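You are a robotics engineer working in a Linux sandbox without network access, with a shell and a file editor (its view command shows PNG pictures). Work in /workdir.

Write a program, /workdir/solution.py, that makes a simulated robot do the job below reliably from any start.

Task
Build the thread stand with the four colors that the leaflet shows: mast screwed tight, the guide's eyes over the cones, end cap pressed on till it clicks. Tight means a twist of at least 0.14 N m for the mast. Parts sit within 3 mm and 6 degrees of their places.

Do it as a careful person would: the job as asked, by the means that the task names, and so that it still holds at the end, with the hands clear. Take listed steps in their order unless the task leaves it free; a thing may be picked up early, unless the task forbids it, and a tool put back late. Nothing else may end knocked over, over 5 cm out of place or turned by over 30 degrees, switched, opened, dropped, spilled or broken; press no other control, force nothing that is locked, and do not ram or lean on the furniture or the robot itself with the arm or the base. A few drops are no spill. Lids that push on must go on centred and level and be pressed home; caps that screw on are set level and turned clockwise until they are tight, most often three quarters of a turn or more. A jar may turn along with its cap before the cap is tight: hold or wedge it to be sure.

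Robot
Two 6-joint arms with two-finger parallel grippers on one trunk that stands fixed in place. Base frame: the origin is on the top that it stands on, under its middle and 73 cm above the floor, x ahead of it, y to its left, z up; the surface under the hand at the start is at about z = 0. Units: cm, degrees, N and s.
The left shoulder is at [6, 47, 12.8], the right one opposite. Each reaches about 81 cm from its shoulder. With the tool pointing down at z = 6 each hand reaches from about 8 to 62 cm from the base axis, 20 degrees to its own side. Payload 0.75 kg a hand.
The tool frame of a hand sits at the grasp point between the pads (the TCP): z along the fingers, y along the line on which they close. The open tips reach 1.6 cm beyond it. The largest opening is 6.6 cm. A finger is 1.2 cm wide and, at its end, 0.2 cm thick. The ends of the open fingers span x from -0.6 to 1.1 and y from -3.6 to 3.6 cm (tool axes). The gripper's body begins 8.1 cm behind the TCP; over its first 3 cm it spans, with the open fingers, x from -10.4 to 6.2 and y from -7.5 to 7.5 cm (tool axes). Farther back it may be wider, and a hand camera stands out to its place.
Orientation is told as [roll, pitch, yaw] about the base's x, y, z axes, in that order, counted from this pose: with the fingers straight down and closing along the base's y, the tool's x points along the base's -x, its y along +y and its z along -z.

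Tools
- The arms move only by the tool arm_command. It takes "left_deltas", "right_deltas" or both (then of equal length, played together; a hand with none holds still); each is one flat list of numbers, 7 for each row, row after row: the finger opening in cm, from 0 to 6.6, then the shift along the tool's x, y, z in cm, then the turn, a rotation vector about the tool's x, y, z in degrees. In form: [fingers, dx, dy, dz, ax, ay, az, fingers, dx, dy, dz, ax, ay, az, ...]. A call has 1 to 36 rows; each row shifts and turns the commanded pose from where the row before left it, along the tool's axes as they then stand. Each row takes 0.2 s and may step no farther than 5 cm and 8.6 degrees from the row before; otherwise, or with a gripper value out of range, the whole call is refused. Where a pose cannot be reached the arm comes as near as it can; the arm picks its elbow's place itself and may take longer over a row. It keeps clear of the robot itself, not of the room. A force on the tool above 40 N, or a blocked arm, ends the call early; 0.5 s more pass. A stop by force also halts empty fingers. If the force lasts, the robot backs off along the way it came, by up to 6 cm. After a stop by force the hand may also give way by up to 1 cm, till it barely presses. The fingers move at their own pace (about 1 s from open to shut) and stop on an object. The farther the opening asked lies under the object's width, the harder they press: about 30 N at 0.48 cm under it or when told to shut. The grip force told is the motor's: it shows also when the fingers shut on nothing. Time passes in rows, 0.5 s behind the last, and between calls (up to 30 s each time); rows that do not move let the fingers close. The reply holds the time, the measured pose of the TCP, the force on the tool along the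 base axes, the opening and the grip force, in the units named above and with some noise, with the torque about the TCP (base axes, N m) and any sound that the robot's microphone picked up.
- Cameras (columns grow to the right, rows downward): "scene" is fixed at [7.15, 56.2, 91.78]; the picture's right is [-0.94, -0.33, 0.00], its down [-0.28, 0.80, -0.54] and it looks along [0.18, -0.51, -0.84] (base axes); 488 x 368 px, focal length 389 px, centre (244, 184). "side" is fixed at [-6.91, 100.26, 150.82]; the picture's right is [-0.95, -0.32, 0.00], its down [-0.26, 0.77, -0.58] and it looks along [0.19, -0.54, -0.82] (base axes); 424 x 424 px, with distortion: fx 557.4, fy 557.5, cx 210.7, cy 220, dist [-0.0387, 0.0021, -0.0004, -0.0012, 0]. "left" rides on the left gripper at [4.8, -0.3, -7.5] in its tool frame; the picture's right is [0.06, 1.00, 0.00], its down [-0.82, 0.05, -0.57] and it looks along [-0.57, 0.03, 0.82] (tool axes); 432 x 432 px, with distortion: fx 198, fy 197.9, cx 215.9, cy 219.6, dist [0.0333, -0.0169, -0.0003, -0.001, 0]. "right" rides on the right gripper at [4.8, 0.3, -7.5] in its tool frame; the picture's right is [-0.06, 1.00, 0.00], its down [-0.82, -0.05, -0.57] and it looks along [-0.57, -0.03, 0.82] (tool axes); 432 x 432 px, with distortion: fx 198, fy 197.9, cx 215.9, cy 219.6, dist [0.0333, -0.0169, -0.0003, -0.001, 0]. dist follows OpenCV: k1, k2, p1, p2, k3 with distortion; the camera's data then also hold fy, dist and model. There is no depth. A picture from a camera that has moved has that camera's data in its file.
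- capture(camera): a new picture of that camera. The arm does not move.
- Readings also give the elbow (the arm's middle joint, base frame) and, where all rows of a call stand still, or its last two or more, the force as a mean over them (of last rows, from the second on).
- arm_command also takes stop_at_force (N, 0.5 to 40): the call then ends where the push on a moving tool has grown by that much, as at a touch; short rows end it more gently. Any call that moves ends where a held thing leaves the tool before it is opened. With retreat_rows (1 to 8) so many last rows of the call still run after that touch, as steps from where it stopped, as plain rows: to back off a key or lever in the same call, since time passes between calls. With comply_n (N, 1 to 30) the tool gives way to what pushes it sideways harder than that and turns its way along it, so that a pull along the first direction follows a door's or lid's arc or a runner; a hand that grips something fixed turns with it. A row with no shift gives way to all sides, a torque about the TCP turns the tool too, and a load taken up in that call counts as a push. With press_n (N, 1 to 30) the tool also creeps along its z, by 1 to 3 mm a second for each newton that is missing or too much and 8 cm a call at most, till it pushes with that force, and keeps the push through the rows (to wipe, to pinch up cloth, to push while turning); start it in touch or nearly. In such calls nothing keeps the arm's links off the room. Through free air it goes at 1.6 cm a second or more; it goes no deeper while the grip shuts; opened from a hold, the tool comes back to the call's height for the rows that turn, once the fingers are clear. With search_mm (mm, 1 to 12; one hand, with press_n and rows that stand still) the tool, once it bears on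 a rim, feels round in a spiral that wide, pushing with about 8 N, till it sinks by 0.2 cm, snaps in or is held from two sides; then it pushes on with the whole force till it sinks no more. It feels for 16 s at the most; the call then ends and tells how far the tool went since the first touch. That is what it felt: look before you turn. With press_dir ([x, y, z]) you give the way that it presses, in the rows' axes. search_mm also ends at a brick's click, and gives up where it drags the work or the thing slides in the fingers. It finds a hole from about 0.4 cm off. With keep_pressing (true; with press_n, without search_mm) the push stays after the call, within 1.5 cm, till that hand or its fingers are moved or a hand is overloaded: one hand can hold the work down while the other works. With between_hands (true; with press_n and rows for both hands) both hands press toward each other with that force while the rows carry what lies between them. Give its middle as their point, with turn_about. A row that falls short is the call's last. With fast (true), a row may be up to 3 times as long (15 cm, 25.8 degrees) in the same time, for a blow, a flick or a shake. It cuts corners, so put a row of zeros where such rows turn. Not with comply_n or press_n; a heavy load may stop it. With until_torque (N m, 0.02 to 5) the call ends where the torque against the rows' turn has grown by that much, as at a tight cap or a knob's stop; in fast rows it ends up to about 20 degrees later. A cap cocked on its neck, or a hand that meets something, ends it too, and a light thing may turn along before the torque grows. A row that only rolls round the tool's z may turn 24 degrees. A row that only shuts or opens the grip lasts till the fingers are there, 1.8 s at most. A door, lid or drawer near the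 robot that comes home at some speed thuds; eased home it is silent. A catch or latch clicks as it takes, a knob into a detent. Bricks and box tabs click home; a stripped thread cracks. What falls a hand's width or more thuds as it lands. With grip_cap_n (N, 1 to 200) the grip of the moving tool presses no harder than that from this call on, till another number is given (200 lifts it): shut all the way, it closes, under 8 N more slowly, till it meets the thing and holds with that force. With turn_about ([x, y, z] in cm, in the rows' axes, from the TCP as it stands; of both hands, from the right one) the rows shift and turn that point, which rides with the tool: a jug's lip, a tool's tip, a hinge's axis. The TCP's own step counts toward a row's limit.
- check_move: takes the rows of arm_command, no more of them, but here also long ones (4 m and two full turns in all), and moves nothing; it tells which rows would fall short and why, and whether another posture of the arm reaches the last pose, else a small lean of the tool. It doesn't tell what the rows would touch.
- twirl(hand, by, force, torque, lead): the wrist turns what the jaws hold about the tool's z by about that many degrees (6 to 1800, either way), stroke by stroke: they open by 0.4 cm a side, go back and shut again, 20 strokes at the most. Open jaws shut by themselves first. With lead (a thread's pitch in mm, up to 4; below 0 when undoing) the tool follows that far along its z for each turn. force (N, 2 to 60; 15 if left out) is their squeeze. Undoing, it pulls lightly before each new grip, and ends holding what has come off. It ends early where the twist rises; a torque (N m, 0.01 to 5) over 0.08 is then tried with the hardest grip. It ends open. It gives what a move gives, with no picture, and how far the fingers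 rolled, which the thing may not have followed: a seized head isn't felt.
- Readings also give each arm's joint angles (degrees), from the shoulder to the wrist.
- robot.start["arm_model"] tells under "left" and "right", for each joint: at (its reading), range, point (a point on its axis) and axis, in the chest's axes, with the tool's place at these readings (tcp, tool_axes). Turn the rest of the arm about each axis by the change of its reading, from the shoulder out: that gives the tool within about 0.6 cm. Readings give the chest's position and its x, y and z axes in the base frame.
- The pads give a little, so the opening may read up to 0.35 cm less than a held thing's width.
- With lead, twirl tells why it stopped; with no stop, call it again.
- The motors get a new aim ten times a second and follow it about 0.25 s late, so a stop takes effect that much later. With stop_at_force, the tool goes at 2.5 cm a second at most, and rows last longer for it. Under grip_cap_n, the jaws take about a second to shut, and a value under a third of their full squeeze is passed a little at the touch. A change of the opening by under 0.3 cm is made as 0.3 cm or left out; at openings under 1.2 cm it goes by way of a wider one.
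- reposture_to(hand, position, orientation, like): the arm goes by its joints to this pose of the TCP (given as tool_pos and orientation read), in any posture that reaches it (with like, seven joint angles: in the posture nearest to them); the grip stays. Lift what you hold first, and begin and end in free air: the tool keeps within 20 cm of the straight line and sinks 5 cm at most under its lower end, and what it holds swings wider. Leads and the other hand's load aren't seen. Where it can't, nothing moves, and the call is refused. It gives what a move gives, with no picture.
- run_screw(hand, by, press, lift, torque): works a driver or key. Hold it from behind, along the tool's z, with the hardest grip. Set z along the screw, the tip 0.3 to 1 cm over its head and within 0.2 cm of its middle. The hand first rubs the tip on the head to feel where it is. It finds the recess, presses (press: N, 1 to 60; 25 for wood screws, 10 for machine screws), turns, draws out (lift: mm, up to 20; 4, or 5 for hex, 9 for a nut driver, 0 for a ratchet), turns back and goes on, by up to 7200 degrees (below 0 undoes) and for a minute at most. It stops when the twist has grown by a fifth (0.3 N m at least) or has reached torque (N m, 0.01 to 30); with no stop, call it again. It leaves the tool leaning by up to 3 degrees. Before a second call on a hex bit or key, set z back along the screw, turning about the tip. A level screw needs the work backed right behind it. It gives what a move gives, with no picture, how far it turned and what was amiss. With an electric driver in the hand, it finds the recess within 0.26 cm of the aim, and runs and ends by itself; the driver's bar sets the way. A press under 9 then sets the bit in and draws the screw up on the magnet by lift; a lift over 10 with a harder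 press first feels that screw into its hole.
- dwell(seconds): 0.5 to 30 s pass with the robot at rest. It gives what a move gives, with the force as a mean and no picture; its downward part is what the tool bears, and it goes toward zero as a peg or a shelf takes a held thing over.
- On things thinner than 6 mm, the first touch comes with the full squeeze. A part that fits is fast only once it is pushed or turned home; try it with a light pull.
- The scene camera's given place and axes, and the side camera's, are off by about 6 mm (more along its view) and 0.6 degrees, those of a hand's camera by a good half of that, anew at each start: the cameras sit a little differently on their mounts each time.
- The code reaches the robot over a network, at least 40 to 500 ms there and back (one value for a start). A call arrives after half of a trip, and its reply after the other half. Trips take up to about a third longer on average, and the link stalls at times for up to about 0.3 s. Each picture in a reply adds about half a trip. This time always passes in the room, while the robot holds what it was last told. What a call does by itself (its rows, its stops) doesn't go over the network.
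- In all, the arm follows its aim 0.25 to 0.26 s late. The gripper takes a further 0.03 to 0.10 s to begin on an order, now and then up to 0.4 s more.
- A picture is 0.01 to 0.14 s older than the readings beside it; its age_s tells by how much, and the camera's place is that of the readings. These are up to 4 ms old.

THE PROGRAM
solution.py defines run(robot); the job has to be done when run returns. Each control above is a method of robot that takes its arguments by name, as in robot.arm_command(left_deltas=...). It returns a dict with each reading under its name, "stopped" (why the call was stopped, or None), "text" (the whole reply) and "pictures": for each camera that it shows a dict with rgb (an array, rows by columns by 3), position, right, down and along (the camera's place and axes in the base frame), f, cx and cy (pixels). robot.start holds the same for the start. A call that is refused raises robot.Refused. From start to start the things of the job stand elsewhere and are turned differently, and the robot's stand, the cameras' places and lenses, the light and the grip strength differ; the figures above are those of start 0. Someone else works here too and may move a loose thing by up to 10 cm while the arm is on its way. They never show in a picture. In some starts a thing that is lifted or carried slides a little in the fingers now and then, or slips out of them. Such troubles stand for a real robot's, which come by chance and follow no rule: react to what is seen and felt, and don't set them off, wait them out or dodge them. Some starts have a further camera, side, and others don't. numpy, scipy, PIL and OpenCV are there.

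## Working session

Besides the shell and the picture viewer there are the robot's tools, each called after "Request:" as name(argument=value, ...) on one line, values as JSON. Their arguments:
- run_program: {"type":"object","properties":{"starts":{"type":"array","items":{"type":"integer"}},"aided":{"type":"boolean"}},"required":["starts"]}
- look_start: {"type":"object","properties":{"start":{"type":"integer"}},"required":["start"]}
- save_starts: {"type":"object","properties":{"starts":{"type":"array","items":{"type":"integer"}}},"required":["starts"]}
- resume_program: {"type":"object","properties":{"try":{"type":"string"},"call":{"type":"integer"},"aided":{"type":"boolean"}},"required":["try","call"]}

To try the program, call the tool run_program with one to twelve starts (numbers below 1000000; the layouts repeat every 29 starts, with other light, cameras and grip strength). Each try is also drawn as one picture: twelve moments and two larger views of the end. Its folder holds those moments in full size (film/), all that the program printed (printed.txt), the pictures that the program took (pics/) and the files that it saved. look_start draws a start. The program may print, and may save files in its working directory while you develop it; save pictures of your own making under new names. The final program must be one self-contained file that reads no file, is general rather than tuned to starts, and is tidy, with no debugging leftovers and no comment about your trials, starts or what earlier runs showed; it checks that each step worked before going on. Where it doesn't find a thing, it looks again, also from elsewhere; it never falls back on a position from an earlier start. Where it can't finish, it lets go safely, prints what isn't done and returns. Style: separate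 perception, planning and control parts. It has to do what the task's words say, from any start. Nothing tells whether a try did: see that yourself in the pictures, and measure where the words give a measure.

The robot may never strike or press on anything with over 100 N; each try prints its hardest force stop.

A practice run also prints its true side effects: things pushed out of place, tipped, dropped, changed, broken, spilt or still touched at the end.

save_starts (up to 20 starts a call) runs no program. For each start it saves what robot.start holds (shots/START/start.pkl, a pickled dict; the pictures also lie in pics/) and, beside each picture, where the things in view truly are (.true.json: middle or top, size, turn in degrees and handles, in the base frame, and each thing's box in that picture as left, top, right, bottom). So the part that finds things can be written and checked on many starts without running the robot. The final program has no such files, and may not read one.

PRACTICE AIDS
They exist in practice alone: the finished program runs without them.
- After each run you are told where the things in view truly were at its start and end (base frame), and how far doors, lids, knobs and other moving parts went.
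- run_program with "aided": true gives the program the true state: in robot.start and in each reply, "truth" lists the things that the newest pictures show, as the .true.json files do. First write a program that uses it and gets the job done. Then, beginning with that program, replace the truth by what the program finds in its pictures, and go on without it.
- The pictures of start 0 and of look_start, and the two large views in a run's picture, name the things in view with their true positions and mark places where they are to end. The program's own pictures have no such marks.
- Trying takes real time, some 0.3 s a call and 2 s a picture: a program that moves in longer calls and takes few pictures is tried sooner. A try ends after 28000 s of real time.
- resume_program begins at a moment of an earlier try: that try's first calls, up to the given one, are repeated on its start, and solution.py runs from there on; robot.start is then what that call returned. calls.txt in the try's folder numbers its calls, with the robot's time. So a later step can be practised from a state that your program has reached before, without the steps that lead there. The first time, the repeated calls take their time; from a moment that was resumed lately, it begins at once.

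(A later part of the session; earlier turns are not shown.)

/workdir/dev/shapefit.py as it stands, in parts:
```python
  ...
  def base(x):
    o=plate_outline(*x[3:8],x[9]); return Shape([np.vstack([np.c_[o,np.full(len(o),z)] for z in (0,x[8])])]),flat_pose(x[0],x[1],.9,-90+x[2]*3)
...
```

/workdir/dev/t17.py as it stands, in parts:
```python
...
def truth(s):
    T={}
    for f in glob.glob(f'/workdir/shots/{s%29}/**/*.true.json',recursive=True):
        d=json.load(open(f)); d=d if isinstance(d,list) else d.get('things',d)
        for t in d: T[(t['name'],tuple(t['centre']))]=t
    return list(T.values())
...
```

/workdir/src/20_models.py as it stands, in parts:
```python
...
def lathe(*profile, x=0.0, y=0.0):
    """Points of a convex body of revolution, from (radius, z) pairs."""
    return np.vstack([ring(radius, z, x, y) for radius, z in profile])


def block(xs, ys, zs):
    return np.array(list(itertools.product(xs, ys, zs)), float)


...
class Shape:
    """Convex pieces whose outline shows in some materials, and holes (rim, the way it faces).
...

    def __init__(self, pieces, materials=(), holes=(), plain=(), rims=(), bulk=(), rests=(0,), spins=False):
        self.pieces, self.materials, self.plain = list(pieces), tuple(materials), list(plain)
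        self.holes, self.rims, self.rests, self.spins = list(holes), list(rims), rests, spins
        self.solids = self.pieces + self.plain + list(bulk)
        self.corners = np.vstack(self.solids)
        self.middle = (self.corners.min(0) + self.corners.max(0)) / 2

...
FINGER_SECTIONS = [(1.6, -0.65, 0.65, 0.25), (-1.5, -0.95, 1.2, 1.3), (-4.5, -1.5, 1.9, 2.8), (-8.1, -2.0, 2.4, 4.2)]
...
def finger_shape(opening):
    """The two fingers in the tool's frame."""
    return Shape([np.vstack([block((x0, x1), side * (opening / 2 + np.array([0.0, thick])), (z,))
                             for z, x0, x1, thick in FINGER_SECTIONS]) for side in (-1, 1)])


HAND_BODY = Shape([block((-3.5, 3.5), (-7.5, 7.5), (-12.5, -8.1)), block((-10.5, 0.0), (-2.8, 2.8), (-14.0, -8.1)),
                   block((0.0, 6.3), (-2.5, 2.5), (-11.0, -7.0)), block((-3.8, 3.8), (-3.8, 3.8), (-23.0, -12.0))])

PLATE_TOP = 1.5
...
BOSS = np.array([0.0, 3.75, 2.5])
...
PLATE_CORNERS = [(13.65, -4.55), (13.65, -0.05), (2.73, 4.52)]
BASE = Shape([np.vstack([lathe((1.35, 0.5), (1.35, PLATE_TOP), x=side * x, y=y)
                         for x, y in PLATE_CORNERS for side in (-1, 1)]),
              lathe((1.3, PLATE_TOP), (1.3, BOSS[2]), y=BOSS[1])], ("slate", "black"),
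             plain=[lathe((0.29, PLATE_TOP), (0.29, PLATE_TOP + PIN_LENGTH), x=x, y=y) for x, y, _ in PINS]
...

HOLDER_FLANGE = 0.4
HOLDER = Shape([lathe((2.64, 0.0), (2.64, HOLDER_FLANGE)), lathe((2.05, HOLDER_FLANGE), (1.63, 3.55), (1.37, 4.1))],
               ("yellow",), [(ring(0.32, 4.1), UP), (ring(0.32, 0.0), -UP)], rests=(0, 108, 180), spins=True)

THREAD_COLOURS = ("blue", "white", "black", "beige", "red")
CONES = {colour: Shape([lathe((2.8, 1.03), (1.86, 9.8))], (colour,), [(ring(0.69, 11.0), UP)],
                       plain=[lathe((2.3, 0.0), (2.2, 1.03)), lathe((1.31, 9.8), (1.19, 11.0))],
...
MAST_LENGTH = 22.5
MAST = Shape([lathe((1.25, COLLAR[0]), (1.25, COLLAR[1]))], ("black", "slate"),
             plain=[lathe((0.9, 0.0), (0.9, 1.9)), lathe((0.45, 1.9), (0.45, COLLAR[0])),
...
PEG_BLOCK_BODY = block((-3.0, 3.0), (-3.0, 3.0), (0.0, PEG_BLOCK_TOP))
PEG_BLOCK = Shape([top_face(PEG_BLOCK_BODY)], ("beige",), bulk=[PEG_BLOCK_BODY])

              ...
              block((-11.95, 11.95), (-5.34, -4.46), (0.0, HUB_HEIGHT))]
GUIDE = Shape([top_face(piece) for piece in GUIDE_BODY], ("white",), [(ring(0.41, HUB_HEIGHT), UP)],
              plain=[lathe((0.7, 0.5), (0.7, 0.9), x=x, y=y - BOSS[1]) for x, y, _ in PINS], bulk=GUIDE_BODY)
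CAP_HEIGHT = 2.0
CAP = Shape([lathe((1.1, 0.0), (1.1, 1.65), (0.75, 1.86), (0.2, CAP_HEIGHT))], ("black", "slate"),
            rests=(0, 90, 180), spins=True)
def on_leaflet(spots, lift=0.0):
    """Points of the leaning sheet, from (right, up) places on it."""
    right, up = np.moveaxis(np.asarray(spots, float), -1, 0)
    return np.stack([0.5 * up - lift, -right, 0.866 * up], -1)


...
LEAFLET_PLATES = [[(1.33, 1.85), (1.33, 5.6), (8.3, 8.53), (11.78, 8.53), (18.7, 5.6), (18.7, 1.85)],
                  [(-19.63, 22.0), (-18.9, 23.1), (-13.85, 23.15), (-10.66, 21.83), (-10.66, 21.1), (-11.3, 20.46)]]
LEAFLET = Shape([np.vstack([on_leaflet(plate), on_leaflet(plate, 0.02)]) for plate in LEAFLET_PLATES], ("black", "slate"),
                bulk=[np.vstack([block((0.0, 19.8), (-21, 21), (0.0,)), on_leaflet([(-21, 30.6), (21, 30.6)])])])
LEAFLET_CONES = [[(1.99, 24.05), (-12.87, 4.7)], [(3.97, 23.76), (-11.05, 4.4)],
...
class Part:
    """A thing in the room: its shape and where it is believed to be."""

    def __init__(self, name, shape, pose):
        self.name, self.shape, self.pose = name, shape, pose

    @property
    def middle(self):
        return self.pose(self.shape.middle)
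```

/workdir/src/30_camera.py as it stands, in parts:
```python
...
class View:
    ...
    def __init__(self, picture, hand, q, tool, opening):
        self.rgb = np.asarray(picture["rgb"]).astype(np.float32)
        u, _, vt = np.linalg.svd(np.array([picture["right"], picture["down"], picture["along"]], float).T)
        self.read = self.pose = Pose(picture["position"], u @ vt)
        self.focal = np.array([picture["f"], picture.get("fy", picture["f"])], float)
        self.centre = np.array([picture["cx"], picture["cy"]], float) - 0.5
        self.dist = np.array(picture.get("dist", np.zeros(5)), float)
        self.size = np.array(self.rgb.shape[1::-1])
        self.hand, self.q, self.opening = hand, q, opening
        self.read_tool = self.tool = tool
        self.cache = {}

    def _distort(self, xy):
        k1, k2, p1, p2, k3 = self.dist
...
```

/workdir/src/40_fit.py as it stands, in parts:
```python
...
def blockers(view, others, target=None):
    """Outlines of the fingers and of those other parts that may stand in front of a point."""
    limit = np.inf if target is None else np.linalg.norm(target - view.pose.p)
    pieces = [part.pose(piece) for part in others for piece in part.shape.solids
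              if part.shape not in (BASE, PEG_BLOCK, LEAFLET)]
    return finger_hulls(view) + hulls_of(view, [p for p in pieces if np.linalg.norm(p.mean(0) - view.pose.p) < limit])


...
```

```bash
cd /workdir && cat dev/e8.py dev/cell0.py dev/ecommon.py dev/rec.py dev/t29.py dev/build.py dev/cachecal.py dev/S.py dev/n.sh
```

```text
INNER = [(27, 17, 30, -35, 0), (31, 19, 30, -80, -12), (30, 24, 30, 100, 0)]
OUTER = [(26, 20, 30, 10, 15), (35, 30, 30, -20, -7), (36, 38, 31, 80, -5), (30, 47, 31, 30, -10), (38, 50, 30, -70, 12)]
def survey(H):
    views = [H.picture(a) for a in H.arms]
    H.follow({a: np.array([a.q, a.solve(Pose(np.r_[a.pose.p[:2] - 4 * unit((a.pose.p - a.chain.shoulder)[:2]), 30], a.pose.R))]) for a in H.arms})
    def sweep(spots, middle):
        for x, y, z, yaw, lean in spots:
            H.follow({a: np.linspace(a.q, a.solve(tool_pose((x, middle + s * y, z), s * yaw, lean)), 10) for a, s in zip(H.arms, (1, -1))}, 4.2)
            views.extend(H.picture(a) for a in H.arms)
    sweep(INNER, 0.); H.calibration.seed_board(views); note('seed', H.calibration.x[-3:])
    sweep(OUTER, float(np.clip(H.calibration.board.p[1], -10, 10)))
    note('calib', H.calibration.solve(views), H.calibration.x); return views
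def run(robot):
    robot = Logged(robot); c = Cell(robot); H = c.hands
    try: survey(H); mark(c, 'surveyed')
    except Exception: print(traceback.format_exc()[-400:])
    dump(robot)
SURVEY = [(27, 17, 30, -35, 0), (31, 19, 30, -80, -12), (26, 22, 30, 10, 15), (38, 30, 30, -20, -12),
          (34, 36, 31, 100, 0), (30, 50, 31, 30, -10), (38, 52, 30, -70, 12)]
class Cell:
    def __init__(self, robot):
        self.hands = Hands(robot); self.parts = []
    def space(self, arm, ignore=(), opening=None):
        clouds = [p.pose(p.shape.cloud) for p in self.parts if p not in ignore] + [self.hands.other(arm).cloud()]
        return Space(arm, self.hands.calibration.board, np.vstack(clouds), arm.opening if opening is None else opening, arm.load)
    def survey(self):
        H = self.hands; views = [H.picture(a) for a in H.arms]
        H.follow({a: np.array([a.q, a.solve(Pose(np.r_[a.pose.p[:2] - 4 * unit((a.pose.p - a.chain.shoulder)[:2]), 30], a.pose.R))]) for a in H.arms})
        for x, y, z, yaw, lean in SURVEY:
            H.follow({a: np.linspace(a.q, a.solve(tool_pose((x, s * y, z), s * yaw, lean)), 10) for a, s in zip(H.arms, (1, -1))}, 4.2)
            views += [H.picture(a) for a in H.arms]
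        note('calib', H.calibration.solve(views), H.calibration.x); return views
    def go(self, arm, pose, ignore=(), speed=3.5):
        sp = self.space(arm, ignore); t = time.time(); path = sp.route(arm.q, arm.solve(pose))
        if path is None: raise Trouble('no route')
        self.hands.follow({arm: path}, speed); note('go miss', arm.pose.p - pose.p, 'plan %.2fs' % (time.time() - t), arm.play)
    def slide(self, arm, pose, speed=2.0, **k):
        s = self.hands.follow({arm: self.space(arm).line(arm.pose, pose)}, speed, **k); note('slide miss', arm.pose.p - pose.p); return s
    def settle(self, arm, pose, point, tol=0.05, n=5):
        for i in range(n):
            e = pose(point) - arm.pose(point)
            if np.hypot(*e[:2]) < tol and abs(e[2]) < 0.2: break
            self.hands.nudge(arm, pose, point); note('nudge miss', arm.pose(point) - pose(point))
    def refit(self, part, views, spread=(.05, .05, 5, 1, 1, .03), **k):
        f = fit_pose(views, part.shape, part.pose, spread, [o for o in self.parts if o is not part], **k)
        note('fit', part.name, [v.index for v in views][-3:], pp(f.pose), 'moved', f.pose.p - part.pose.p, f.share, f.count)
        if f.holds(.4): part.pose = f.pose
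        return f
    def named(self, n): return [p for p in self.parts if p.name == n]
def around(pose, height, lean): return [pose @ tool_pose((0, 0, height), yaw, lean) for yaw in range(0, 360, 15)]
FLAT = (.05, .05, 5, 1, 1, .03)
def choose(c, arm, part, seat, height, leans, wide, narrow, rise, drop, ignore=()):
    opts = []
    for lean in leans:
        a, g = c.space(arm, [part, *ignore], wide).best(around(part.pose, height, lean), rise); b, t = c.space(arm, [part], narrow).best(around(seat, height, lean), drop)
        opts.append((a + b + (lean / 15) ** 2, lean, g, t))
    cost, lean, g, t = min(opts, key=lambda o: o[0]); note('PART', part.name, cost, lean, pp(g), pp(t))
    if cost == np.inf: raise Trouble('no grasp')
    return g, t
def pick(c, arm, part, g, wide, rise, spread=(.05, .05, .01, 1, 1, .03)):
    H = c.hands; hold = part.pose.inverse() @ g
    arm.grip = wide; c.go(arm, g.raised(rise)); c.refit(part, [H.look(arm)], spread); g = part.pose @ hold
    c.slide(arm, g.raised(.5)); c.settle(arm, g, np.zeros(3), .1); H.set_grip(arm, 0)
    arm.load = Part(part.name, part.shape, arm.pose.inverse() @ part.pose); c.parts.remove(part)
    if c.slide(arm, arm.pose.raised(4), 1.2): raise Trouble('lost')
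def aim(c, arm, part, seat_of, keep_yaw=False):
    H = c.hands; base, = c.named('base')
    v = H.look(arm); part.pose = v.tool @ arm.load.pose; c.parts.append(part)
    c.refit(part, [v], (3, 3, 3, .3, .3, .3)); note('in hand was', pp(arm.load.pose.inverse())); arm.load.pose = v.tool.inverse() @ part.pose; note('now', pp(arm.load.pose.inverse()))
    c.refit(base, [v]); seat = arm.pose @ v.tool.inverse() @ seat_of(v); now = arm.pose @ arm.load.pose; c.parts.remove(part)
    return seat, (seat if keep_yaw else Pose(seat.p, swing(now.axis, seat.axis) @ now.R)) @ arm.load.pose.inverse()
def trial(c, arm, t, seat, top, off, depth=.9):
    pt = arm.load.pose.p; t = t.shifted(np.r_[off, 0])
    c.slide(arm, t.raised(top + 1.2), 1.5); c.settle(arm, t.raised(top + .4), pt, .04); before = arm.pose(pt) - seat.p
    s = c.slide(arm, t.raised(top - depth), .5, free=False); f = arm.pose(pt) - seat.p; note('TRIAL', off, 'before', before, 'foot', f, 'depth', top - f[2], s, arm.force); return top - f[2] > .4
def letgo(c, arm, part, opening, rise):
    H = c.hands; H.relax(arm); part.pose = arm.pose @ arm.load.pose; H.set_grip(arm, opening); arm.load = None; arm.resume(); c.slide(arm, arm.pose.raised(rise)); c.parts.append(part)
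def begin(robot):
    robot = Logged(robot); c = Cell(robot); robot.n = RESUME[0]; load_state(c, RESUME[2]); return robot, c
def mast_aim(c, L):
    H = c.hands; base, = c.named('base'); v = H.look(L); p0 = v.tool @ L.load.pose
    f = max((fit_pose([v], MAST, p0, (3, 3, .01, 1, 1, .3), start=p0.turned(np.r_[d, 0], p0([0, 0, 19.6]))) for d in ((0, 0), (1, 0), (-1, 0), (0, 1), (0, -1))), key=lambda f: f.share)
    L.load.pose = v.tool.inverse() @ f.pose
    g = fit_pose([v], BASE, base.pose, FLAT); base.pose = g.pose if g.holds(.6) else base.pose
    seat = L.pose @ v.tool.inverse() @ base.pose @ Pose(BOSS); now = L.pose @ L.load.pose
    note('mast in hand', L.load.pose.p, L.load.pose([0, 0, 19.6]), f.share, 'foot - seat', now.p - seat.p, 'tilt', now.tilt, g.share)
    return seat, Pose(seat.p, swing(now.axis, seat.axis) @ now.R) @ L.load.pose.inverse()
def low(lean): return 1.6 * np.cos(np.radians(lean)) + .65 * abs(np.sin(np.radians(lean))) + .2
def held_fit(c, arm, v, spread=(6, 6, 6, .3, .3, .3)):
    f = fit_pose([v], arm.load.shape, v.tool @ arm.load.pose, spread, reaches=(10, 6, 3, 2)); note('in hand was', pp(arm.load.pose.inverse()), 'now', pp(f.pose.inverse() @ v.tool), f.share, f.count)
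    if f.holds(.4): arm.load.pose = v.tool.inverse() @ f.pose
    return Part('held', arm.load.shape, v.tool @ arm.load.pose)
STIFF = np.array([43., 265., 227., 10.4, 37., 10.4])
def bend(arm, q, force, point=(0, 0, 0)):
    tool, axes, joints = arm.chain.forward(q)
    return np.degrees(cross(axes, tool(point) - joints) @ force / 100 / STIFF)
import pickle, time, traceback, json
REC = {'views': [], 'calls': []}
def note(*a):
    with open('note.txt', 'a') as f:
        print(*[np.round(x, 2) if isinstance(x, (np.ndarray, float, np.floating)) else x for x in a], file=f)
def pp(p): return 'p%s t%.1f/%.0f y%.1f' % (np.round(p.p, 2), p.tilt, heading(p.axis), p.yaw)
np.set_printoptions(suppress=True, linewidth=200)
def _slim(v):
    d = dict(v.__dict__); d.pop('cache'); d['gains'] = d.pop('colour')[200:230, 200:230].sum((0, 1)) / np.maximum(v.rgb[200:230, 200:230].sum((0, 1)), 1e-6); d['rgb'] = v.rgb.astype(np.uint8)
    for k in ('read', 'pose', 'tool', 'read_tool'): d[k] = (d[k].p, d[k].R)
    return d
_picture = Hands.picture
def _pic(self, arm):
    v = _picture(self, arm); v.index = len(REC['views']); v.clock = self.reply['clock']; REC['views'].append(v); return v
Hands.picture = _pic
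class Logged:
    def __init__(s, robot): s.r = robot; s.start = robot.start; s.Refused = robot.Refused; s.n = 0; s.truth = robot.start.get('truth')
    def __getattr__(s, name):
        def call(**k):
            r = getattr(s.r, name)(**k); s.n += 1
            if r.get('truth'): s.truth = r['truth']
            if name != 'capture':
                hs = [h for h in ('left', 'right') if h + '_deltas' in k or k.get('hand') == h]
                o = {a: b for a, b in k.items() if not a.endswith('_deltas')}
                if 'clock' in r:
                    note('  #%d %.1fs' % (s.n, r['clock']), name if name != 'arm_command' else '', o or '', *[
                        '%s n%d %s %s F%s T%s g%.2f/%.0f' % (h[0], len(k.get(h + '_deltas', ())) // 7, r[h + '_tool_pos'], r[h + '_orientation'], r[h + '_contact_force'], r[h + '_torque'], r[h + '_opening'], r[h + '_gripper_force']) for h in hs], r['stopped'] or '')
                extra = [l for l in r['text'].split('\n') if not l.startswith(('left', 'right', 'clock', 'chest', 'stops so far'))]
                if extra: note('    TEXT', ' | '.join(extra)[:500])
                REC['calls'].append((name, k, {a: b for a, b in r.items() if a != 'pictures'}))
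            return r
        return call
def dump(robot, **extra):
    st = {a: b for a, b in robot.start.items()}
    pickle.dump(dict(start=st, views=[_slim(v) for v in REC['views']], calls=REC['calls'], marks=MARKS, **extra), open('log.pkl', 'wb'))
def save_state(c):
    cal = c.hands.calibration
    return dict(cal=(cal.x, cal.mean, cal.info), parts=[(p.name, p.pose.p, p.pose.R) for p in c.parts], gains=c.hands.gains,
                arms=[(a.way, a.aim, a.play, a.grip, a.load and (a.load.name, a.load.pose.p, a.load.pose.R)) for a in c.hands.arms])
def shape_of(n): return CONES.get(n) or dict(base=BASE, holder=HOLDER, mast=MAST, block=PEG_BLOCK, cap=CAP, guide=GUIDE)[n]
def load_state(c, s):
    cal = c.hands.calibration; cal.x, cal.mean, cal.info = s['cal']; c.hands.gains = s['gains']
    c.parts = [Part(n, shape_of(n), Pose(p, R)) for n, p, R in s['parts']]
    for a, (a.way, a.aim, a.play, a.grip, l) in zip(c.hands.arms, s['arms']): a.load = l and Part(l[0], shape_of(l[0]), Pose(*l[1:]))
RESUME = None
MARKS = {}
def mark(c, name): MARKS[name] = pickle.loads(pickle.dumps((c.hands.robot.n, save_state(c)))); note('MARK', name, c.hands.robot.n)
def tr(robot, *names):
    for t in robot.truth or []:
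        if t['name'] in names: note('   truth', {k: v for k, v in t.items() if k not in ('box', 'size')})
from t17 import *
from cachecal import *
class Room: pass
KINDS=[('leaflet',LEAFLET,1),('cone stand base',BASE,1),('peg block',PEG_BLOCK,1)]+[(c+' thread cone',CONES[c],1) for c in ('red','beige','blue','black','white')]+[('cone holder',HOLDER,4),('thread guide',GUIDE,1),('end cap',CAP,1)]
for s in map(int,sys.argv[1:]):
    L,V,C=cached(s); board=C.board; T=truth(s); room=Room(); room.board=board; room.feet=[c.shoulder for c in C.chains.values()]; room.parts=[]
    tb=[t for t in T if t['name']=='green work board'][0]; TB=flat_pose(*tb['centre'][:2],.9,tb['yaw']+90)
    t0=time.time(); chart=MaterialMap(V,(8,board.p[1]-62),(72,board.p[1]+62)); out=[]
    for n,sh,k in KINDS:
        F=find_parts(chart,room,sh,k); tt=[t for t in T if t['name']==n]
        if len(F)<k: out.append('MISSING '+n)
        for f in F:
            room.parts.append(Part(n,sh,f.pose)); m=(TB@board.inverse()@f.pose)(sh.middle); t=min(tt,key=lambda t:np.linalg.norm(t['centre']-m)); e=np.linalg.norm((t['centre']-m)[:2])
            out.append('%s %.2f'%(n.replace('cone ','').replace('stand ','').replace('thread ','')[:5],f.share)+(' e%.1f'%e if e>.6 else '')+(' t%.1f/%d'%(f.pose.tilt,t['tilt']) if f.pose.tilt>.5 or t['tilt'] else ''))
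            if sh is PEG_BLOCK:
                p=f.pose.raised(1.6); g=fit_pose(nearest_views(V,p([0,0,19]),7),MAST,p,(2,2,.01,.1,.1,.05)); out.append('mast %.2f t%.1f'%(g.share,g.pose.tilt)); room.parts.append(Part('mast',MAST,g.pose))
    print(s,'%.0fs'%(time.time()-t0),'|'.join(out),read_colours(V,room.parts[0].pose,room.parts))
    pickle.dump([(p.name,p.pose.p,p.pose.R) for p in room.parts],open(f'/workdir/v/parts_{s}.pkl','wb'))
import glob,sys,pickle,base64
def text(extra=(),pre=''):
    t='\n\n'.join(open(f).read().rstrip('\n')+'\n' for f in sorted(glob.glob('/workdir/src/*.py'))+list(extra)).replace('\n\n\n\n','\n\n\n')
    return t+pre
if __name__=='__main__':
    a=sys.argv[1:]; pre=''
    if a and a[0]=='--state':
        run,name=a[1].split(':'); a=a[2:]
        L=pickle.load(open(glob.glob(f'/workdir/runs/{run}*/log.pkl')[0],'rb')); n,s=L['marks'][name]
        pre='\nimport base64\nRESUME=(%d,%r,pickle.loads(base64.b64decode(%r)))\n'%(n,name,base64.b64encode(pickle.dumps(s)).decode()); print('resume call',n, list(L['marks']))
    open('/workdir/solution.py','w').write(text(a,pre))
from S import *
ALL=(58,60,61,64,65,66,71,74,77,81,85,86)
import os
def cached(s,run='021'):
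    L,V=load(f'{run}_start{s}'); f=f'/workdir/v/cal_{run}_{s}.pkl'; ch={h:Chain(L['start'],h) for h in('left','right')}; C=Calibration(ch)
    if not os.path.exists(f):
        C.solve(V); pickle.dump((C.x,C.mean,C.info,[(v.pose.p,v.pose.R,v.tool.p,v.tool.R) for v in V]),open(f,'wb'))
    C.x,C.mean,C.info,P=pickle.load(open(f,'rb'))
    for v,p in zip(V,P): v.pose,v.tool=Pose(*p[:2]),Pose(*p[2:])
    return L,V,C
import sys,glob,pickle,time; sys.path.insert(0,'/workdir/dev')
for _f in sorted(glob.glob('/workdir/src/*.py')): exec(compile(open(_f).read(),_f,'exec'))
from grid import grid
np.set_printoptions(suppress=True,linewidth=200,precision=2)
def rpose(st,h): return Pose(st[h+'_tool_pos'],Rotation.from_euler('xyz',st[h+'_orientation'],degrees=True).as_matrix()@TOOL_DOWN)
def probe_views(run):
    L=pickle.load(open(run+'/log.pkl','rb')); st=L[0]['r']; ch={h:Chain(st,h) for h in('left','right')}; V=[]
    for e in L:
        if e['kind']=='cap' and e['c'] in ch:
            h=e['c']; v=View(e['r']['pictures'][h],h,np.array(e['state'][h+'_joint angles'])[Chain.JOINTS],rpose(e['state'],h),e['state'][h+'_opening']); v.balance(np.ones(3)); V.append(v)
    return ch,V

def shot_views(s):
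    st=pickle.load(open(f'/workdir/shots/{s}/start.pkl','rb')); ch={h:Chain(st,h) for h in('left','right')}; V=[]
    for h in ch:
        v=View(st['pictures'][h],h,np.array(st[h+'_joint angles'])[Chain.JOINTS],rpose(st,h),st[h+'_opening']); v.balance(np.ones(3)); V.append(v)
    return ch,V
def bgr(v,sc=1,gain=1):
    im=np.clip(v.colour*gain,0,255).astype(np.uint8)[:,:,::-1].copy()
    return im if sc==1 else cv2.resize(im,None,fx=sc,fy=sc,interpolation=cv2.INTER_CUBIC)
def dots(im,uv,col,sc=1):
    for u in np.reshape(uv,(-1,2)):
        x,y=np.round((u+.5)*sc-.5).astype(int)
        if 0<=x<im.shape[1] and 0<=y<im.shape[0]: im[y:y+1+(sc>1.5),x:x+1+(sc>1.5)]=col
def overlay(v,parts,sc=2,gain=1.3,metal=True):
    im=bgr(v,sc,gain)
    for p in parts:
        P,n=contour(v,[p.pose(x) for x in p.shape.pieces],finger_hulls(v),(),3); dots(im,v.project(P),(255,0,255),sc)
        if metal and p.shape.plain:
            P,n=contour(v,[p.pose(x) for x in p.shape.plain],finger_hulls(v),(),4); dots(im,v.project(P),(255,255,0),sc)
    return im
def zoom(v,parts,at,half=60,n=380,gain=1.3):
    c=v.project(np.array(at,float)); sc=n/2/half
    M=np.array([[sc,0,n/2-c[0]*sc],[0,sc,n/2-c[1]*sc]]); im=cv2.warpAffine(bgr(v,1,gain),M,(n,n),flags=cv2.INTER_CUBIC)
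    for p in parts:
        for pcs,h,col in ((p.shape.pieces,p.shape.holes,(255,0,255)),(p.shape.plain,[],(255,255,0))):
            if pcs: P,_=contour(v,[p.pose(x) for x in pcs],finger_hulls(v)); dots(im,(v.project(P)-c)*sc+n/2,col,1)
    return im
def load(run):
    L=pickle.load(open(glob.glob(f'/workdir/runs/{run}*/log.pkl')[0],'rb')); V=[]
    for d in L['views']:
        v=View.__new__(View); v.__dict__.update(d); v.cache={}; v.rgb=v.rgb.astype(np.float32); v.colour=(v.rgb*v.gains).astype(np.float32)
        for k in ('read','pose','tool','read_tool'): setattr(v,k,Pose(*d[k]))
        V.append(v)
    return L,V
def recal(run):
    L,V=load(run); ch={h:Chain(L['start'],h) for h in('left','right')}; C=Calibration(ch); q=C.solve(V); return L,V,C,q
cat /workdir/runs/$1_*/note.txt | sed -e "s/'name': //; s/'foot_top_z'/z/; s/'centre'//" | cut -c1-${2:-170}
```

```bash
cd /workdir && cat dev/e3.py dev/e5.py dev/e6.py dev/e7.py; cat dev/t17.py dev/truthparts.py
```

```text
FLAT = (.05, .05, 5, 1, 1, .03)
def choose(c, arm, part, seat, height, leans, wide, narrow, rise, drop, ignore=()):
    opts = []
    for lean in leans:
        a, g = c.space(arm, [part, *ignore], wide).best(around(part.pose, height, lean), rise); b, t = c.space(arm, [part], narrow).best(around(seat, height, lean), drop)
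        opts.append((a + b + (lean / 15) ** 2, lean, g, t))
    cost, lean, g, t = min(opts, key=lambda o: o[0]); note('PART', part.name, cost, lean, pp(g), pp(t))
    if cost == np.inf: raise Trouble('no grasp')
    return g, t
def pick(c, arm, part, g, wide, rise, spread=(.05, .05, .01, 1, 1, .03)):
    H = c.hands; hold = part.pose.inverse() @ g
    arm.grip = wide; c.go(arm, g.raised(rise)); c.refit(part, [H.look(arm)], spread); g = part.pose @ hold
    c.slide(arm, g.raised(.5)); c.settle(arm, g, np.zeros(3), .1); H.set_grip(arm, 0)
    arm.load = Part(part.name, part.shape, arm.pose.inverse() @ part.pose); c.parts.remove(part)
    if c.slide(arm, arm.pose.raised(4), 1.2): raise Trouble('lost')
def aim(c, arm, part, seat_of, keep_yaw=False):
    H = c.hands; base, = c.named('base')
    v = H.look(arm); part.pose = v.tool @ arm.load.pose; c.parts.append(part)
    c.refit(part, [v], (3, 3, 3, .3, .3, .3)); note('in hand was', pp(arm.load.pose.inverse())); arm.load.pose = v.tool.inverse() @ part.pose; note('now', pp(arm.load.pose.inverse()))
    c.refit(base, [v]); seat = arm.pose @ v.tool.inverse() @ seat_of(v); now = arm.pose @ arm.load.pose; c.parts.remove(part)
    return seat, (seat if keep_yaw else Pose(seat.p, swing(now.axis, seat.axis) @ now.R)) @ arm.load.pose.inverse()
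def trial(c, arm, t, seat, top, off, depth=.9):
    pt = arm.load.pose.p; t = t.shifted(np.r_[off, 0])
    c.slide(arm, t.raised(top + 1.2), 1.5); c.settle(arm, t.raised(top + .4), pt, .04); before = arm.pose(pt) - seat.p
    s = c.slide(arm, t.raised(top - depth), .5, free=False); f = arm.pose(pt) - seat.p; note('TRIAL', off, 'before', before, 'foot', f, 'depth', top - f[2], s, arm.force); return top - f[2] > .4
def letgo(c, arm, part, opening, rise):
    H = c.hands; H.relax(arm); part.pose = arm.pose @ arm.load.pose; H.set_grip(arm, opening); arm.load = None; arm.resume(); c.slide(arm, arm.pose.raised(rise)); c.parts.append(part)
def holder(c, part, k, offs):
    H = c.hands; L = H.left; base, = c.named('base')
    g, t = choose(c, L, part, base.pose @ Pose(PINS[k]), 2.5, (0, 10, 20, 30), 5.8, 4.6, 6, 8)
    pick(c, L, part, g, 5.8, 6); c.go(L, t.raised(PIN_LENGTH + 2), speed=2.8)
    for off in offs + [(0, 0)] * 3:
        seat, t = aim(c, L, part, lambda v: base.pose @ Pose(PINS[k]))
        if trial(c, L, t, seat, PIN_LENGTH, off) and off == (0, 0): break
        c.slide(L, t.raised(PIN_LENGTH + 2), 1.0, free=False); L.resume()
    else: raise Trouble('not in')
    c.slide(L, t.raised(.15), 1.0, free=False); note('foot', L.pose(L.load.pose.p) - seat.p, L.force)
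    letgo(c, L, part, 5.0, 8); part.pose = seat
    v = H.look(L); c.refit(base, [v]); c.refit(part, [v], (1, 1, 1, .5, .5, .5)); note('on base', base.pose.local(part.pose.p))
def cone(c, part, k):
    H = c.hands; R = H.right; base, = c.named('base'); so = lambda v=None: base.pose @ Pose(PINS[k] + [0, 0, .4])
    g, t = choose(c, R, part, so(), 8.0, (0, 10, 20, 30, 40, 48), 6.2, 5.4, 6, 7.5)
    pick(c, R, part, g, 6.2, 6); c.go(R, t.raised(7.5), speed=2.8); seat, t = aim(c, R, part, so)
    c.settle(R, t.raised(6.5), R.load.pose.p, .15, 2); c.slide(R, t.raised(-.3), 1.0, free=False); note('foot', R.pose(R.load.pose.p) - seat.p, R.force)
    letgo(c, R, part, 5.8, 6)
    v = H.look(R); c.refit(base, [v]); c.refit(part, [v], (1, 1, 1, .5, .5, .5)); note('on base', base.pose.local(part.pose.p))
def run(robot):
    robot = Logged(robot); c = Cell(robot); H = c.hands; L, R = H.arms
    try:
        views = c.survey(); c.parts = truth_parts(robot.start['truth'])
        for p in c.parts: c.refit(p, views)
        base, = c.named('base'); c.go(R, tool_pose((34, -30, 28), 30))
        offs = [[(.1, 0), (.2, 0)], [(0, .15), (0, -.25)], [(-.3, 0), (-.15, 0)], []]
        for k, part, o in zip((3, 2, 1, 0), sorted(c.named('holder'), key=lambda p: p.pose.p[1]), offs): holder(c, part, k, o)
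        c.go(L, tool_pose((38, 32, 31), -30))
        for k, n in enumerate(('blue', 'white', 'black', 'beige')): cone(c, c.named(n)[0], k)
        c.go(R, tool_pose((34, -25, 26), 30))
    except Exception: print(traceback.format_exc()[-900:])
    note('CALLS', robot.n); dump(robot, state=save_state(c))
def run(robot):
    robot, c = begin(robot); H = c.hands; L, R = H.arms; H.note(robot.dwell(seconds=.5))
    try:
        base, = c.named('base'); seat = base.pose @ Pose(BOSS); pt = L.load.pose.p
        H.relax(L)
        for i in range(10):
            s = H.send({L: L.roll_rows(-160) + L.still(2)}, until_torque=.1); note('stroke', L.read_q, L.pose.p - seat.p); H.look(R); tr(robot, 'mast')
            if s: break
            L.grip = 4.2; rows = L.still() + L.roll_rows(160); H.send({L: rows}); note('back', L.read_q, L.pose.p - seat.p)
            if i == 2: H.nudge(L, L.pose.raised(-.5), np.zeros(3))
            L.grip = 0; H.send({L: L.still(2)}, grip_cap_n=12)
        mark(c, 'snug')
        L.grip = 4.2; H.send({L: L.still() + L.roll_rows(100)}); L.grip = 0; H.send({L: L.still(3)}, grip_cap_n=200)
        for i in range(16):
            H.send({L: L.roll_rows(L.aim[5] - 5) + L.still(3)}); note('tight', L.aim[5], L.read_q[5], L.torque); H.look(R); tr(robot, 'mast', 'cone stand base')
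    except Exception: print(traceback.format_exc()[-900:])
    note('CALLS', robot.n); dump(robot)
def run(robot):
    robot, c = begin(robot); H = c.hands; L, R = H.arms; H.note(robot.dwell(seconds=.5))
    try:
        base, = c.named('base'); mast, = c.named('mast')
        inward = unit((L.chain.shoulder - L.pose.p) * [1, 1, 0])
        c.slide(L, L.pose.raised(5.5).turned(np.cross(UP, inward) * 14))
        guide, = c.named('guide'); goal = Pose(mast.pose([0, 0, COLLAR[1]]), base.pose.R); opts = []
        for y in (0, -2.9):
          for yaw in (90, -90):
            for lean in range(-40, 41, 10):
                hold = tool_pose((0, y, low(lean)), yaw, lean)
                a = c.space(L, [guide], 4.2).cost(guide.pose @ hold, 5); b = c.space(L, [guide, mast], 3.6).cost(goal @ hold, 3.8)
                if a + b < 99: opts.append((a + b + (lean / 15) ** 2, y, yaw, lean, hold)); note('opt', y, yaw, lean, a, b)
        _, y, yaw, lean, hold = min([o for o in opts if o[1] == 0] or opts, key=lambda o: o[0]); note('chosen', y, yaw, lean)
        pick(c, L, guide, guide.pose @ hold, 4.4, 5, FLAT); H.look(L); tr(robot, 'thread guide')
        c.go(L, (goal @ hold).raised(4.2), speed=2.5); H.look(L); H.look(R); tr(robot, 'thread guide'); mark(c, 'hover')
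    except Exception: print(traceback.format_exc()[-300:])
    note('CALLS', robot.n); dump(robot)
def run(robot):
    robot, c = begin(robot); H = c.hands; L, R = H.arms; H.note(robot.dwell(seconds=.5))
    try:
        base, = c.named('base'); mast, = c.named('mast'); guide, = c.named('guide')
        v = H.look(L); h = held_fit(c, L, v, (1, 1, 1, .2, .2, .2)); c.parts.append(h); c.refit(guide, [v], (3, 3, 5, .3, .3, .3)); c.parts.remove(h)
        seat = L.pose @ v.tool.inverse() @ Pose(guide.pose([0, 0, HUB_HEIGHT])); now = L.pose @ L.load.pose
        t = Pose(seat.p, swing(now.axis, UP) @ now.R) @ L.load.pose.inverse(); pt = L.load.pose.p; top = 1.15
        for off in ((.25, 0), (0, .14), (0, 0)):
            u = t.shifted(np.r_[off, 0]); c.slide(L, u.raised(top + 1.3), 1.5); c.settle(L, u.raised(top + .8), pt, .05, 4); b = L.pose(pt) - seat.p
            s = c.slide(L, u.raised(top - 1.), .5, free=False); f = L.pose(pt) - seat.p; note('TRIAL', off, b, f, L.force); H.look(R); tr(robot, 'end cap', 'thread guide')
            if off != (0, 0): c.slide(L, u.raised(top + 1.3), 1.0, free=False); L.resume()
        mark(c, 'on'); q = L.q; last = 0
        for F in (3, 6, 9, 12, 15, 18, 21, 24):
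            H.send({L: L.rows([q + bend(L, q, -UP * F)]) + L.still(2)}); note('PUSH', F, L.pose(pt) - seat.p, L.force); text = H.reply['text']; H.look(R); tr(robot, 'end cap', 'thread guide')
            if 'click' in text: note(text); break
        H.relax(L); H.set_grip(L, 4.4); L.resume(); H.look(R); tr(robot, 'end cap', 'thread guide', 'mast')
    except Exception: print(traceback.format_exc()[-400:])
    note('CALLS', robot.n); dump(robot)
from S import *
import json
def truth(s):
    T={}
    for f in glob.glob(f'/workdir/shots/{s%29}/**/*.true.json',recursive=True):
        d=json.load(open(f)); d=d if isinstance(d,list) else d.get('things',d)
        for t in d: T[(t['name'],tuple(t['centre']))]=t
    return list(T.values())
KINDS=[('cone stand base',BASE,1),('thread guide',GUIDE,1),('cone holder',HOLDER,4),('end cap',CAP,1),('peg block',PEG_BLOCK,1)]+[(c+' thread cone',CONES[c],1) for c in THREAD_COLOURS]
if __name__=='__main__':
  for s in map(int,sys.argv[1:]):
    L,V=load(f'021_start{s}'); x=L['marks']['surveyed'][1]['cal'][0]; board=flat_pose(x[-3],x[-2],.9,x[-1]); T=truth(s)
    tb=[t for t in T if t['name']=='green work board'][0]; TB=flat_pose(*tb['centre'][:2],.9,0)
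    t0=time.time(); chart=MaterialMap(V,(8,board.p[1]-62),(54,board.p[1]+62)); out=[]; parts=[]
    for n,sh,k in KINDS:
        F=find_parts(chart,board,sh,k,parts); tt=[t for t in T if t['name']==n]
        if len(F)<k: out.append('MISSING '+n)
        for f in F:
            parts.append(Part(n,sh,f.pose)); m=(TB@board.inverse()@f.pose)(sh.middle); t=min(tt,key=lambda t:np.linalg.norm(t['centre']-m)); e=np.linalg.norm((t['centre']-m)[:2])
            out.append('%s %.2f'%(n.replace('cone ','').replace('stand ','').replace('thread ','')[:5],f.share)+(' e%.1f'%e if e>.6 else '')+(' t%.1f/%d'%(f.pose.tilt,t['tilt']) if f.pose.tilt>.5 or t['tilt'] else ''))
    print(s,'%.0fs'%(time.time()-t0),'|'.join(out))
def truth_parts(things):
    out=[]; seen=set()
    for t in things:
        k=(t['name'],tuple(t['centre']))
        if k in seen: continue
        seen.add(k); n=t['name']; x,y,_=t['centre']; z=t['foot_top_z'][0]
        if n=='cone stand base': out.append(Part('base',BASE,flat_pose(x,y,.9,t['yaw'])))
        elif n=='cone holder': out.append(Part('holder',HOLDER,flat_pose(x,y,z)))
        elif n.endswith('thread cone'): out.append(Part(n.split()[0],CONES[n.split()[0]],flat_pose(x,y,z)))
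        elif n=='mast': out.append(Part('mast',MAST,flat_pose(x,y,z)))
        elif n=='peg block': out.append(Part('block',PEG_BLOCK,flat_pose(x,y,z,t['yaw'])))
        elif n=='end cap': out.append(Part('cap',CAP,flat_pose(x,y,z)))
        elif n=='thread guide': out.append(Part('guide',GUIDE,flat_pose(x,y,z,t['yaw'])@Pose((0,2.85,0))))
    return out
```

View /workdir/start0/pics/000_scene.png

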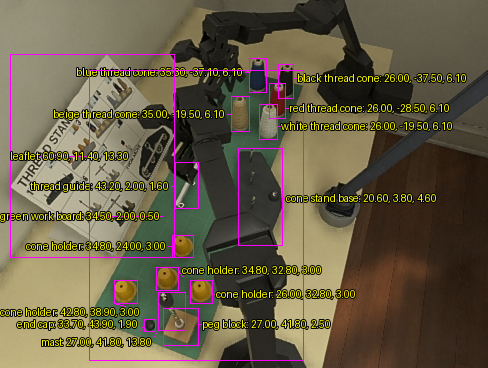

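```bash
cd /workdir && python3 - <<'E'
import sys; sys.path.insert(0,'dev')
from t17 import *
for s in (0,3,7,16,19,23):
    T=truth(s); print('==',s)
    seen=set()
    for t in T:
        print('  ',t['name'][:18],t['centre'],t.get('yaw'),t.get('tilt'),t.get('foot_top_z')) if s in(0,3) or t.get('tilt') else None
print(T[0])
E
ls shots | tr '\n' ' '; ls runs | tr '\n' ' '
```

```text
== 0
   cone stand base [20.6, 3.8, 4.6] 110.0 6 [-0.1, 9.3]
   cone holder [42.8, 38.9, 3.0] 33.0 0 [0.9, 5.0]
   cone holder [26.0, 32.8, 3.0] -90.0 0 [0.9, 5.0]
   cone holder [34.8, 24.0, 3.0] -90.0 0 [0.9, 5.0]
   cone holder [34.8, 32.8, 3.0] -90.0 0 [0.9, 5.0]
   blue thread cone [35.3, -37.1, 6.1] -91.0 0 [0.9, 11.3]
   white thread cone [26.0, -19.5, 6.1] -90.0 0 [0.9, 11.3]
   black thread cone [26.0, -37.5, 6.1] -90.0 0 [0.9, 11.3]
   beige thread cone [35.0, -19.5, 6.1] -90.0 0 [0.9, 11.3]
   thread guide [43.2, 2.0, 1.6] -90.0 0 [0.9, 2.3]
   mast [27.0, 41.8, 13.8] -90.0 0 [2.5, 25.0]
   end cap [33.7, 43.9, 1.9] 61.0 0 [0.9, 2.9]
   green work board [34.5, 2.0, 0.5] -90.0 0 [0.0, 0.9]
   red thread cone [26.0, -28.5, 6.1] -90.0 0 [0.9, 11.3]
   leaflet [60.9, 11.4, 13.3] -86.0 0 [0.0, 26.5]
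   peg block [27.0, 41.8, 2.5] -90.0 0 [0.9, 4.1]
== 3
   cone stand base [26.2, -3.4, 4.8] -113.0 0 [0.9, 8.7]
   cone holder [26.0, 19.0, 3.0] -90.0 0 [0.9, 5.0]
   cone holder [43.2, 32.2, 3.0] -110.0 0 [0.9, 5.0]
   cone holder [34.8, 19.0, 3.0] -90.0 0 [0.9, 5.0]
   cone holder [43.6, 24.0, 3.0] 112.0 0 [0.9, 5.0]
   blue thread cone [41.0, -34.3, 6.1] -14.0 0 [0.9, 11.3]
   white thread cone [26.0, -24.5, 6.1] -90.0 0 [0.9, 11.3]
   black thread cone [33.5, -55.9, 2.2] -172.0 96 [-1.0, 5.4]
   beige thread cone [35.0, -24.5, 6.1] -90.0 0 [0.9, 11.3]
   thread guide [43.2, -3.0, 1.6] -90.0 0 [0.9, 2.3]
   mast [27.0, 36.8, 13.8] -90.0 0 [2.5, 25.0]
   end cap [40.2, 40.1, 1.9] 90.0 0 [0.9, 2.9]
   green work board [34.5, -3.0, 0.5] -90.0 0 [0.0, 0.9]
   red thread cone [26.0, -33.5, 6.1] -90.0 0 [0.9, 11.3]
   leaflet [60.6, 7.0, 13.3] -90.0 0 [0.0, 26.5]
   peg block [27.0, 36.8, 2.5] -90.0 0 [0.9, 4.1]
== 7
   cone stand base [23.4, -0.5, 4.6] 130.0 2 [0.2, 8.9]
   cone holder [35.3, 48.0, 2.7] -73.0 15 [-0.2, 5.5]
== 16
   end cap [43.1, 48.7, 1.1] -168.0 86 [-0.4, 2.6]
== 19
   end cap [40.3, 48.3, 1.4] 100.0 30 [-0.2, 3.0]
== 23
{'name': 'cone stand base', 'centre': [23.2, 13.8, 4.8], 'size': [30.0, 11.8, 7.8], 'yaw': 92.0, 'tilt': 0, 'foot_top_z': [0.9, 8.7], 'box': [3, -11, 229, 105]}
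0 1 10 11 12 13 14 15 16 17 18 19 2 20 21 23 24 25 26 27 28 29 3 30 31 32 33 34 35 36 37 38 39 4 5 6 7 8 9 003_start0 004_start12 004_start18 005_start18 006_start18 007_start18 008_start18 009_start18 010_start9 011_start9 012_start9 013_start9 014_start9 015_start9 016_start9 017_start9 018_start9 019_start9 020_start9 021_start58 021_start60 021_start61 021_start64 021_start65 021_start66 021_start71 021_start74 021_start77 021_start81 021_start85 021_start86 
```

```bash
cd /workdir && cp -r src src_old && python3 - <<'E'
import re
p='src/20_models.py'; s=open(p).read()
s=s.replace('''    def __init__(self, pieces, materials=(), holes=(), plain=(), rims=(), bulk=(), rests=(0,), spins=False):
        self.pieces, self.materials, self.plain = list(pieces), tuple(materials), list(plain)''','''    def __init__(self, name, pieces, materials=(), holes=(), plain=(), rims=(), bulk=(), rests=(0,), spins=False):
        self.name, self.pieces, self.materials, self.plain = name, list(pieces), tuple(materials), list(plain)''')
s=s.replace('''    return Shape([np.vstack([block((x0, x1), side * (opening / 2 + np.array([0.0, thick])), (z,))
                             for z, x0, x1, thick in FINGER_SECTIONS]) for side in (-1, 1)])''','''    return Shape("fingers", [np.vstack([block((x0, x1), side * (opening / 2 + np.array([0.0, thick])), (z,))
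                                        for z, x0, x1, thick in FINGER_SECTIONS]) for side in (-1, 1)])''')
s=s.replace('''HAND_BODY = Shape([block((-3.5, 3.5), (-7.5, 7.5), (-12.5, -8.1)), block((-10.5, 0.0), (-2.8, 2.8), (-14.0, -8.1)),
                   block((0.0, 6.3), (-2.5, 2.5), (-11.0, -7.0)), block((-3.8, 3.8), (-3.8, 3.8), (-23.0, -12.0))])''','''HAND_BODY = Shape("hand", [block((-3.5, 3.5), (-7.5, 7.5), (-12.5, -8.1)),
                           block((-10.5, 0.0), (-2.8, 2.8), (-14.0, -8.1)),
                           block((0.0, 6.3), (-2.5, 2.5), (-11.0, -7.0)),
                           block((-3.8, 3.8), (-3.8, 3.8), (-23.0, -12.0))])''')
s=s.replace('''BASE = Shape([np.vstack([lathe((1.35, 0.5), (1.35, PLATE_TOP), x=side * x, y=y)
                         for x, y in PLATE_CORNERS for side in (-1, 1)]),
              lathe((1.3, PLATE_TOP), (1.3, BOSS[2]), y=BOSS[1])], ("slate", "black"),''','''PLATE = np.vstack([lathe((1.35, 0.5), (1.35, PLATE_TOP), x=side * x, y=y) for x, y in PLATE_CORNERS for side in (-1, 1)])
BASE = Shape("base", [PLATE, lathe((1.3, PLATE_TOP), (1.3, BOSS[2]), y=BOSS[1])], ("slate", "black"),''')
s=s.replace('''HOLDER = Shape([lathe((2.64, 0.0), (2.64, HOLDER_FLANGE)), lathe((2.05, HOLDER_FLANGE), (1.63, 3.55), (1.37, 4.1))],
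               ("yellow",),''','''HOLDER = Shape("cone holder", [lathe((2.64, 0.0), (2.64, HOLDER_FLANGE)),
                               lathe((2.05, HOLDER_FLANGE), (1.63, 3.55), (1.37, 4.1))],
               ("yellow",),''')
s=s.replace('Shape([lathe((2.8, 1.03)','Shape(colour + " cone", [lathe((2.8, 1.03)')
s=s.replace('MAST = Shape([','MAST = Shape("mast", [').replace('PEG_BLOCK = Shape([','PEG_BLOCK = Shape("peg block", [').replace('GUIDE = Shape([','GUIDE = Shape("thread guide", [').replace('CAP = Shape([','CAP = Shape("end cap", [')
s=s.replace('''LEAFLET = Shape([np.vstack([on_leaflet(plate), on_leaflet(plate, 0.02)]) for plate in LEAFLET_PLATES], ("black", "slate"),
''','''LEAFLET = Shape("leaflet", [np.vstack([on_leaflet(plate), on_leaflet(plate, 0.02)]) for plate in LEAFLET_PLATES],
                ("black", "slate"),
''')
s=s.replace('''    """A thing in the room: its shape and where it is believed to be."""

    def __init__(self, name, shape, pose):
        self.name, self.shape, self.pose = name, shape, pose
''','''    """A thing in the room: its shape, where it is believed to be and, once fitted, its seat on the base."""

    def __init__(self, shape, pose):
        self.shape, self.pose, self.seat, self.doubted = shape, pose, None, False
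''')
s=s.replace('''HOLDER_FLANGE = 0.4
''','''HOLDER_FLANGE = 0.4
''')
open(p,'w').write(s)
p='src/30_camera.py'; s=open(p).read()
s=s.replace('''        self.cache = {}

    def _distort''','''        self.carried, self.cache = [], {}

    def _distort''')
open(p,'w').write(s)
p='src/40_fit.py'; s=open(p).read()
s=s.replace('''    """Outlines of the fingers and of those other parts that may stand in front of a point."""''','''    """Outlines of the fingers, their load and those other parts that may stand in front of a point."""''')
s=s.replace("for part in others for piece in part.shape.solids","for part in [*others, *view.carried] for piece in part.shape.solids")
open(p,'w').write(s)
E
grep -n "tight\|truth" runs/01[2-6]_start9/note.txt | tail -24 | cut -c1-210
```

```text
runs/015_start9/note.txt:84:   truth {'name': 'mast', 'centre': [33.1, 7.1, 15.2], 'yaw': -167.0, 'tilt': 2, 'foot_top_z': [3.9, 26.5]}
runs/015_start9/note.txt:86:tight 40.0 42.14 [-0.02 -0.17  0.17]
runs/015_start9/note.txt:87:   truth {'name': 'cone stand base', 'centre': [29.7, 7.1, 5.0], 'yaw': -90.0, 'tilt': 2, 'foot_top_z': [0.9, 9.1]}
runs/015_start9/note.txt:88:   truth {'name': 'mast', 'centre': [33.0, 7.1, 15.3], 'yaw': -167.0, 'tilt': 2, 'foot_top_z': [4.0, 26.6]}
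runs/015_start9/note.txt:90:tight 35.0 37.58 [ 0.1  -0.03  0.24]
runs/015_start9/note.txt:91:   truth {'name': 'cone stand base', 'centre': [29.6, 7.1, 5.0], 'yaw': -90.0, 'tilt': 2, 'foot_top_z': [0.9, 9.1]}
runs/015_start9/note.txt:92:   truth {'name': 'mast', 'centre': [32.9, 7.2, 15.3], 'yaw': -167.0, 'tilt': 2, 'foot_top_z': [4.0, 26.6]}
runs/015_start9/note.txt:94:tight 30.0 32.22 [-0.09 -0.2   0.18]
runs/015_start9/note.txt:95:   truth {'name': 'cone stand base', 'centre': [29.6, 7.1, 5.0], 'yaw': -90.0, 'tilt': 3, 'foot_top_z': [0.9, 9.2]}
runs/015_start9/note.txt:96:   truth {'name': 'mast', 'centre': [32.8, 7.2, 15.4], 'yaw': -167.0, 'tilt': 3, 'foot_top_z': [4.1, 26.7]}
runs/015_start9/note.txt:98:tight 25.0 26.9 [-0.18 -0.08  0.11]
runs/015_start9/note.txt:99:   truth {'name': 'cone stand base', 'centre': [29.5, 7.2, 5.2], 'yaw': -89.0, 'tilt': 5, 'foot_top_z': [0.8, 9.6]}
runs/015_start9/note.txt:100:   truth {'name': 'mast', 'centre': [32.3, 7.2, 15.6], 'yaw': -166.0, 'tilt': 5, 'foot_top_z': [4.3, 27.0]}
runs/015_start9/note.txt:103:tight 26.17 26.17 [0.04 0.1  0.  ]
runs/015_start9/note.txt:104:   truth {'name': 'cone stand base', 'centre': [29.5, 7.2, 5.1], 'yaw': -89.0, 'tilt': 4, 'foot_top_z': [0.8, 9.4]}
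runs/015_start9/note.txt:105:   truth {'name': 'mast', 'centre': [32.5, 7.3, 15.5], 'yaw': -166.0, 'tilt': 4, 'foot_top_z': [4.2, 26.9]}
runs/016_start9/note.txt:7:tight 111.35 112.84 [0.23 0.04 0.21]
runs/016_start9/note.txt:8:   truth {'name': 'mast', 'centre': [33.5, 7.0, 15.0], 'yaw': -158.0, 'tilt': 0, 'foot_top_z': [3.7, 26.2]}
runs/016_start9/note.txt:10:tight 106.35 108.13 [0.17 0.28 0.26]
runs/016_start9/note.txt:11:   truth {'name': 'mast', 'centre': [33.5, 7.1, 15.0], 'yaw': -163.0, 'tilt': 0, 'foot_top_z': [3.7, 26.2]}
runs/016_start9/note.txt:13:tight 101.35 103.81 [0.16 0.23 0.36]
runs/016_start9/note.txt:14:   truth {'name': 'mast', 'centre': [33.6, 7.1, 15.0], 'yaw': -167.0, 'tilt': 0, 'foot_top_z': [3.7, 26.2]}
runs/016_start9/note.txt:19:   truth {'name': 'mast', 'centre': [33.5, 7.1, 15.0], 'yaw': -167.0, 'tilt': 0, 'foot_top_z': [3.7, 26.2]}
runs/016_start9/note.txt:22:MARK tight 90
```

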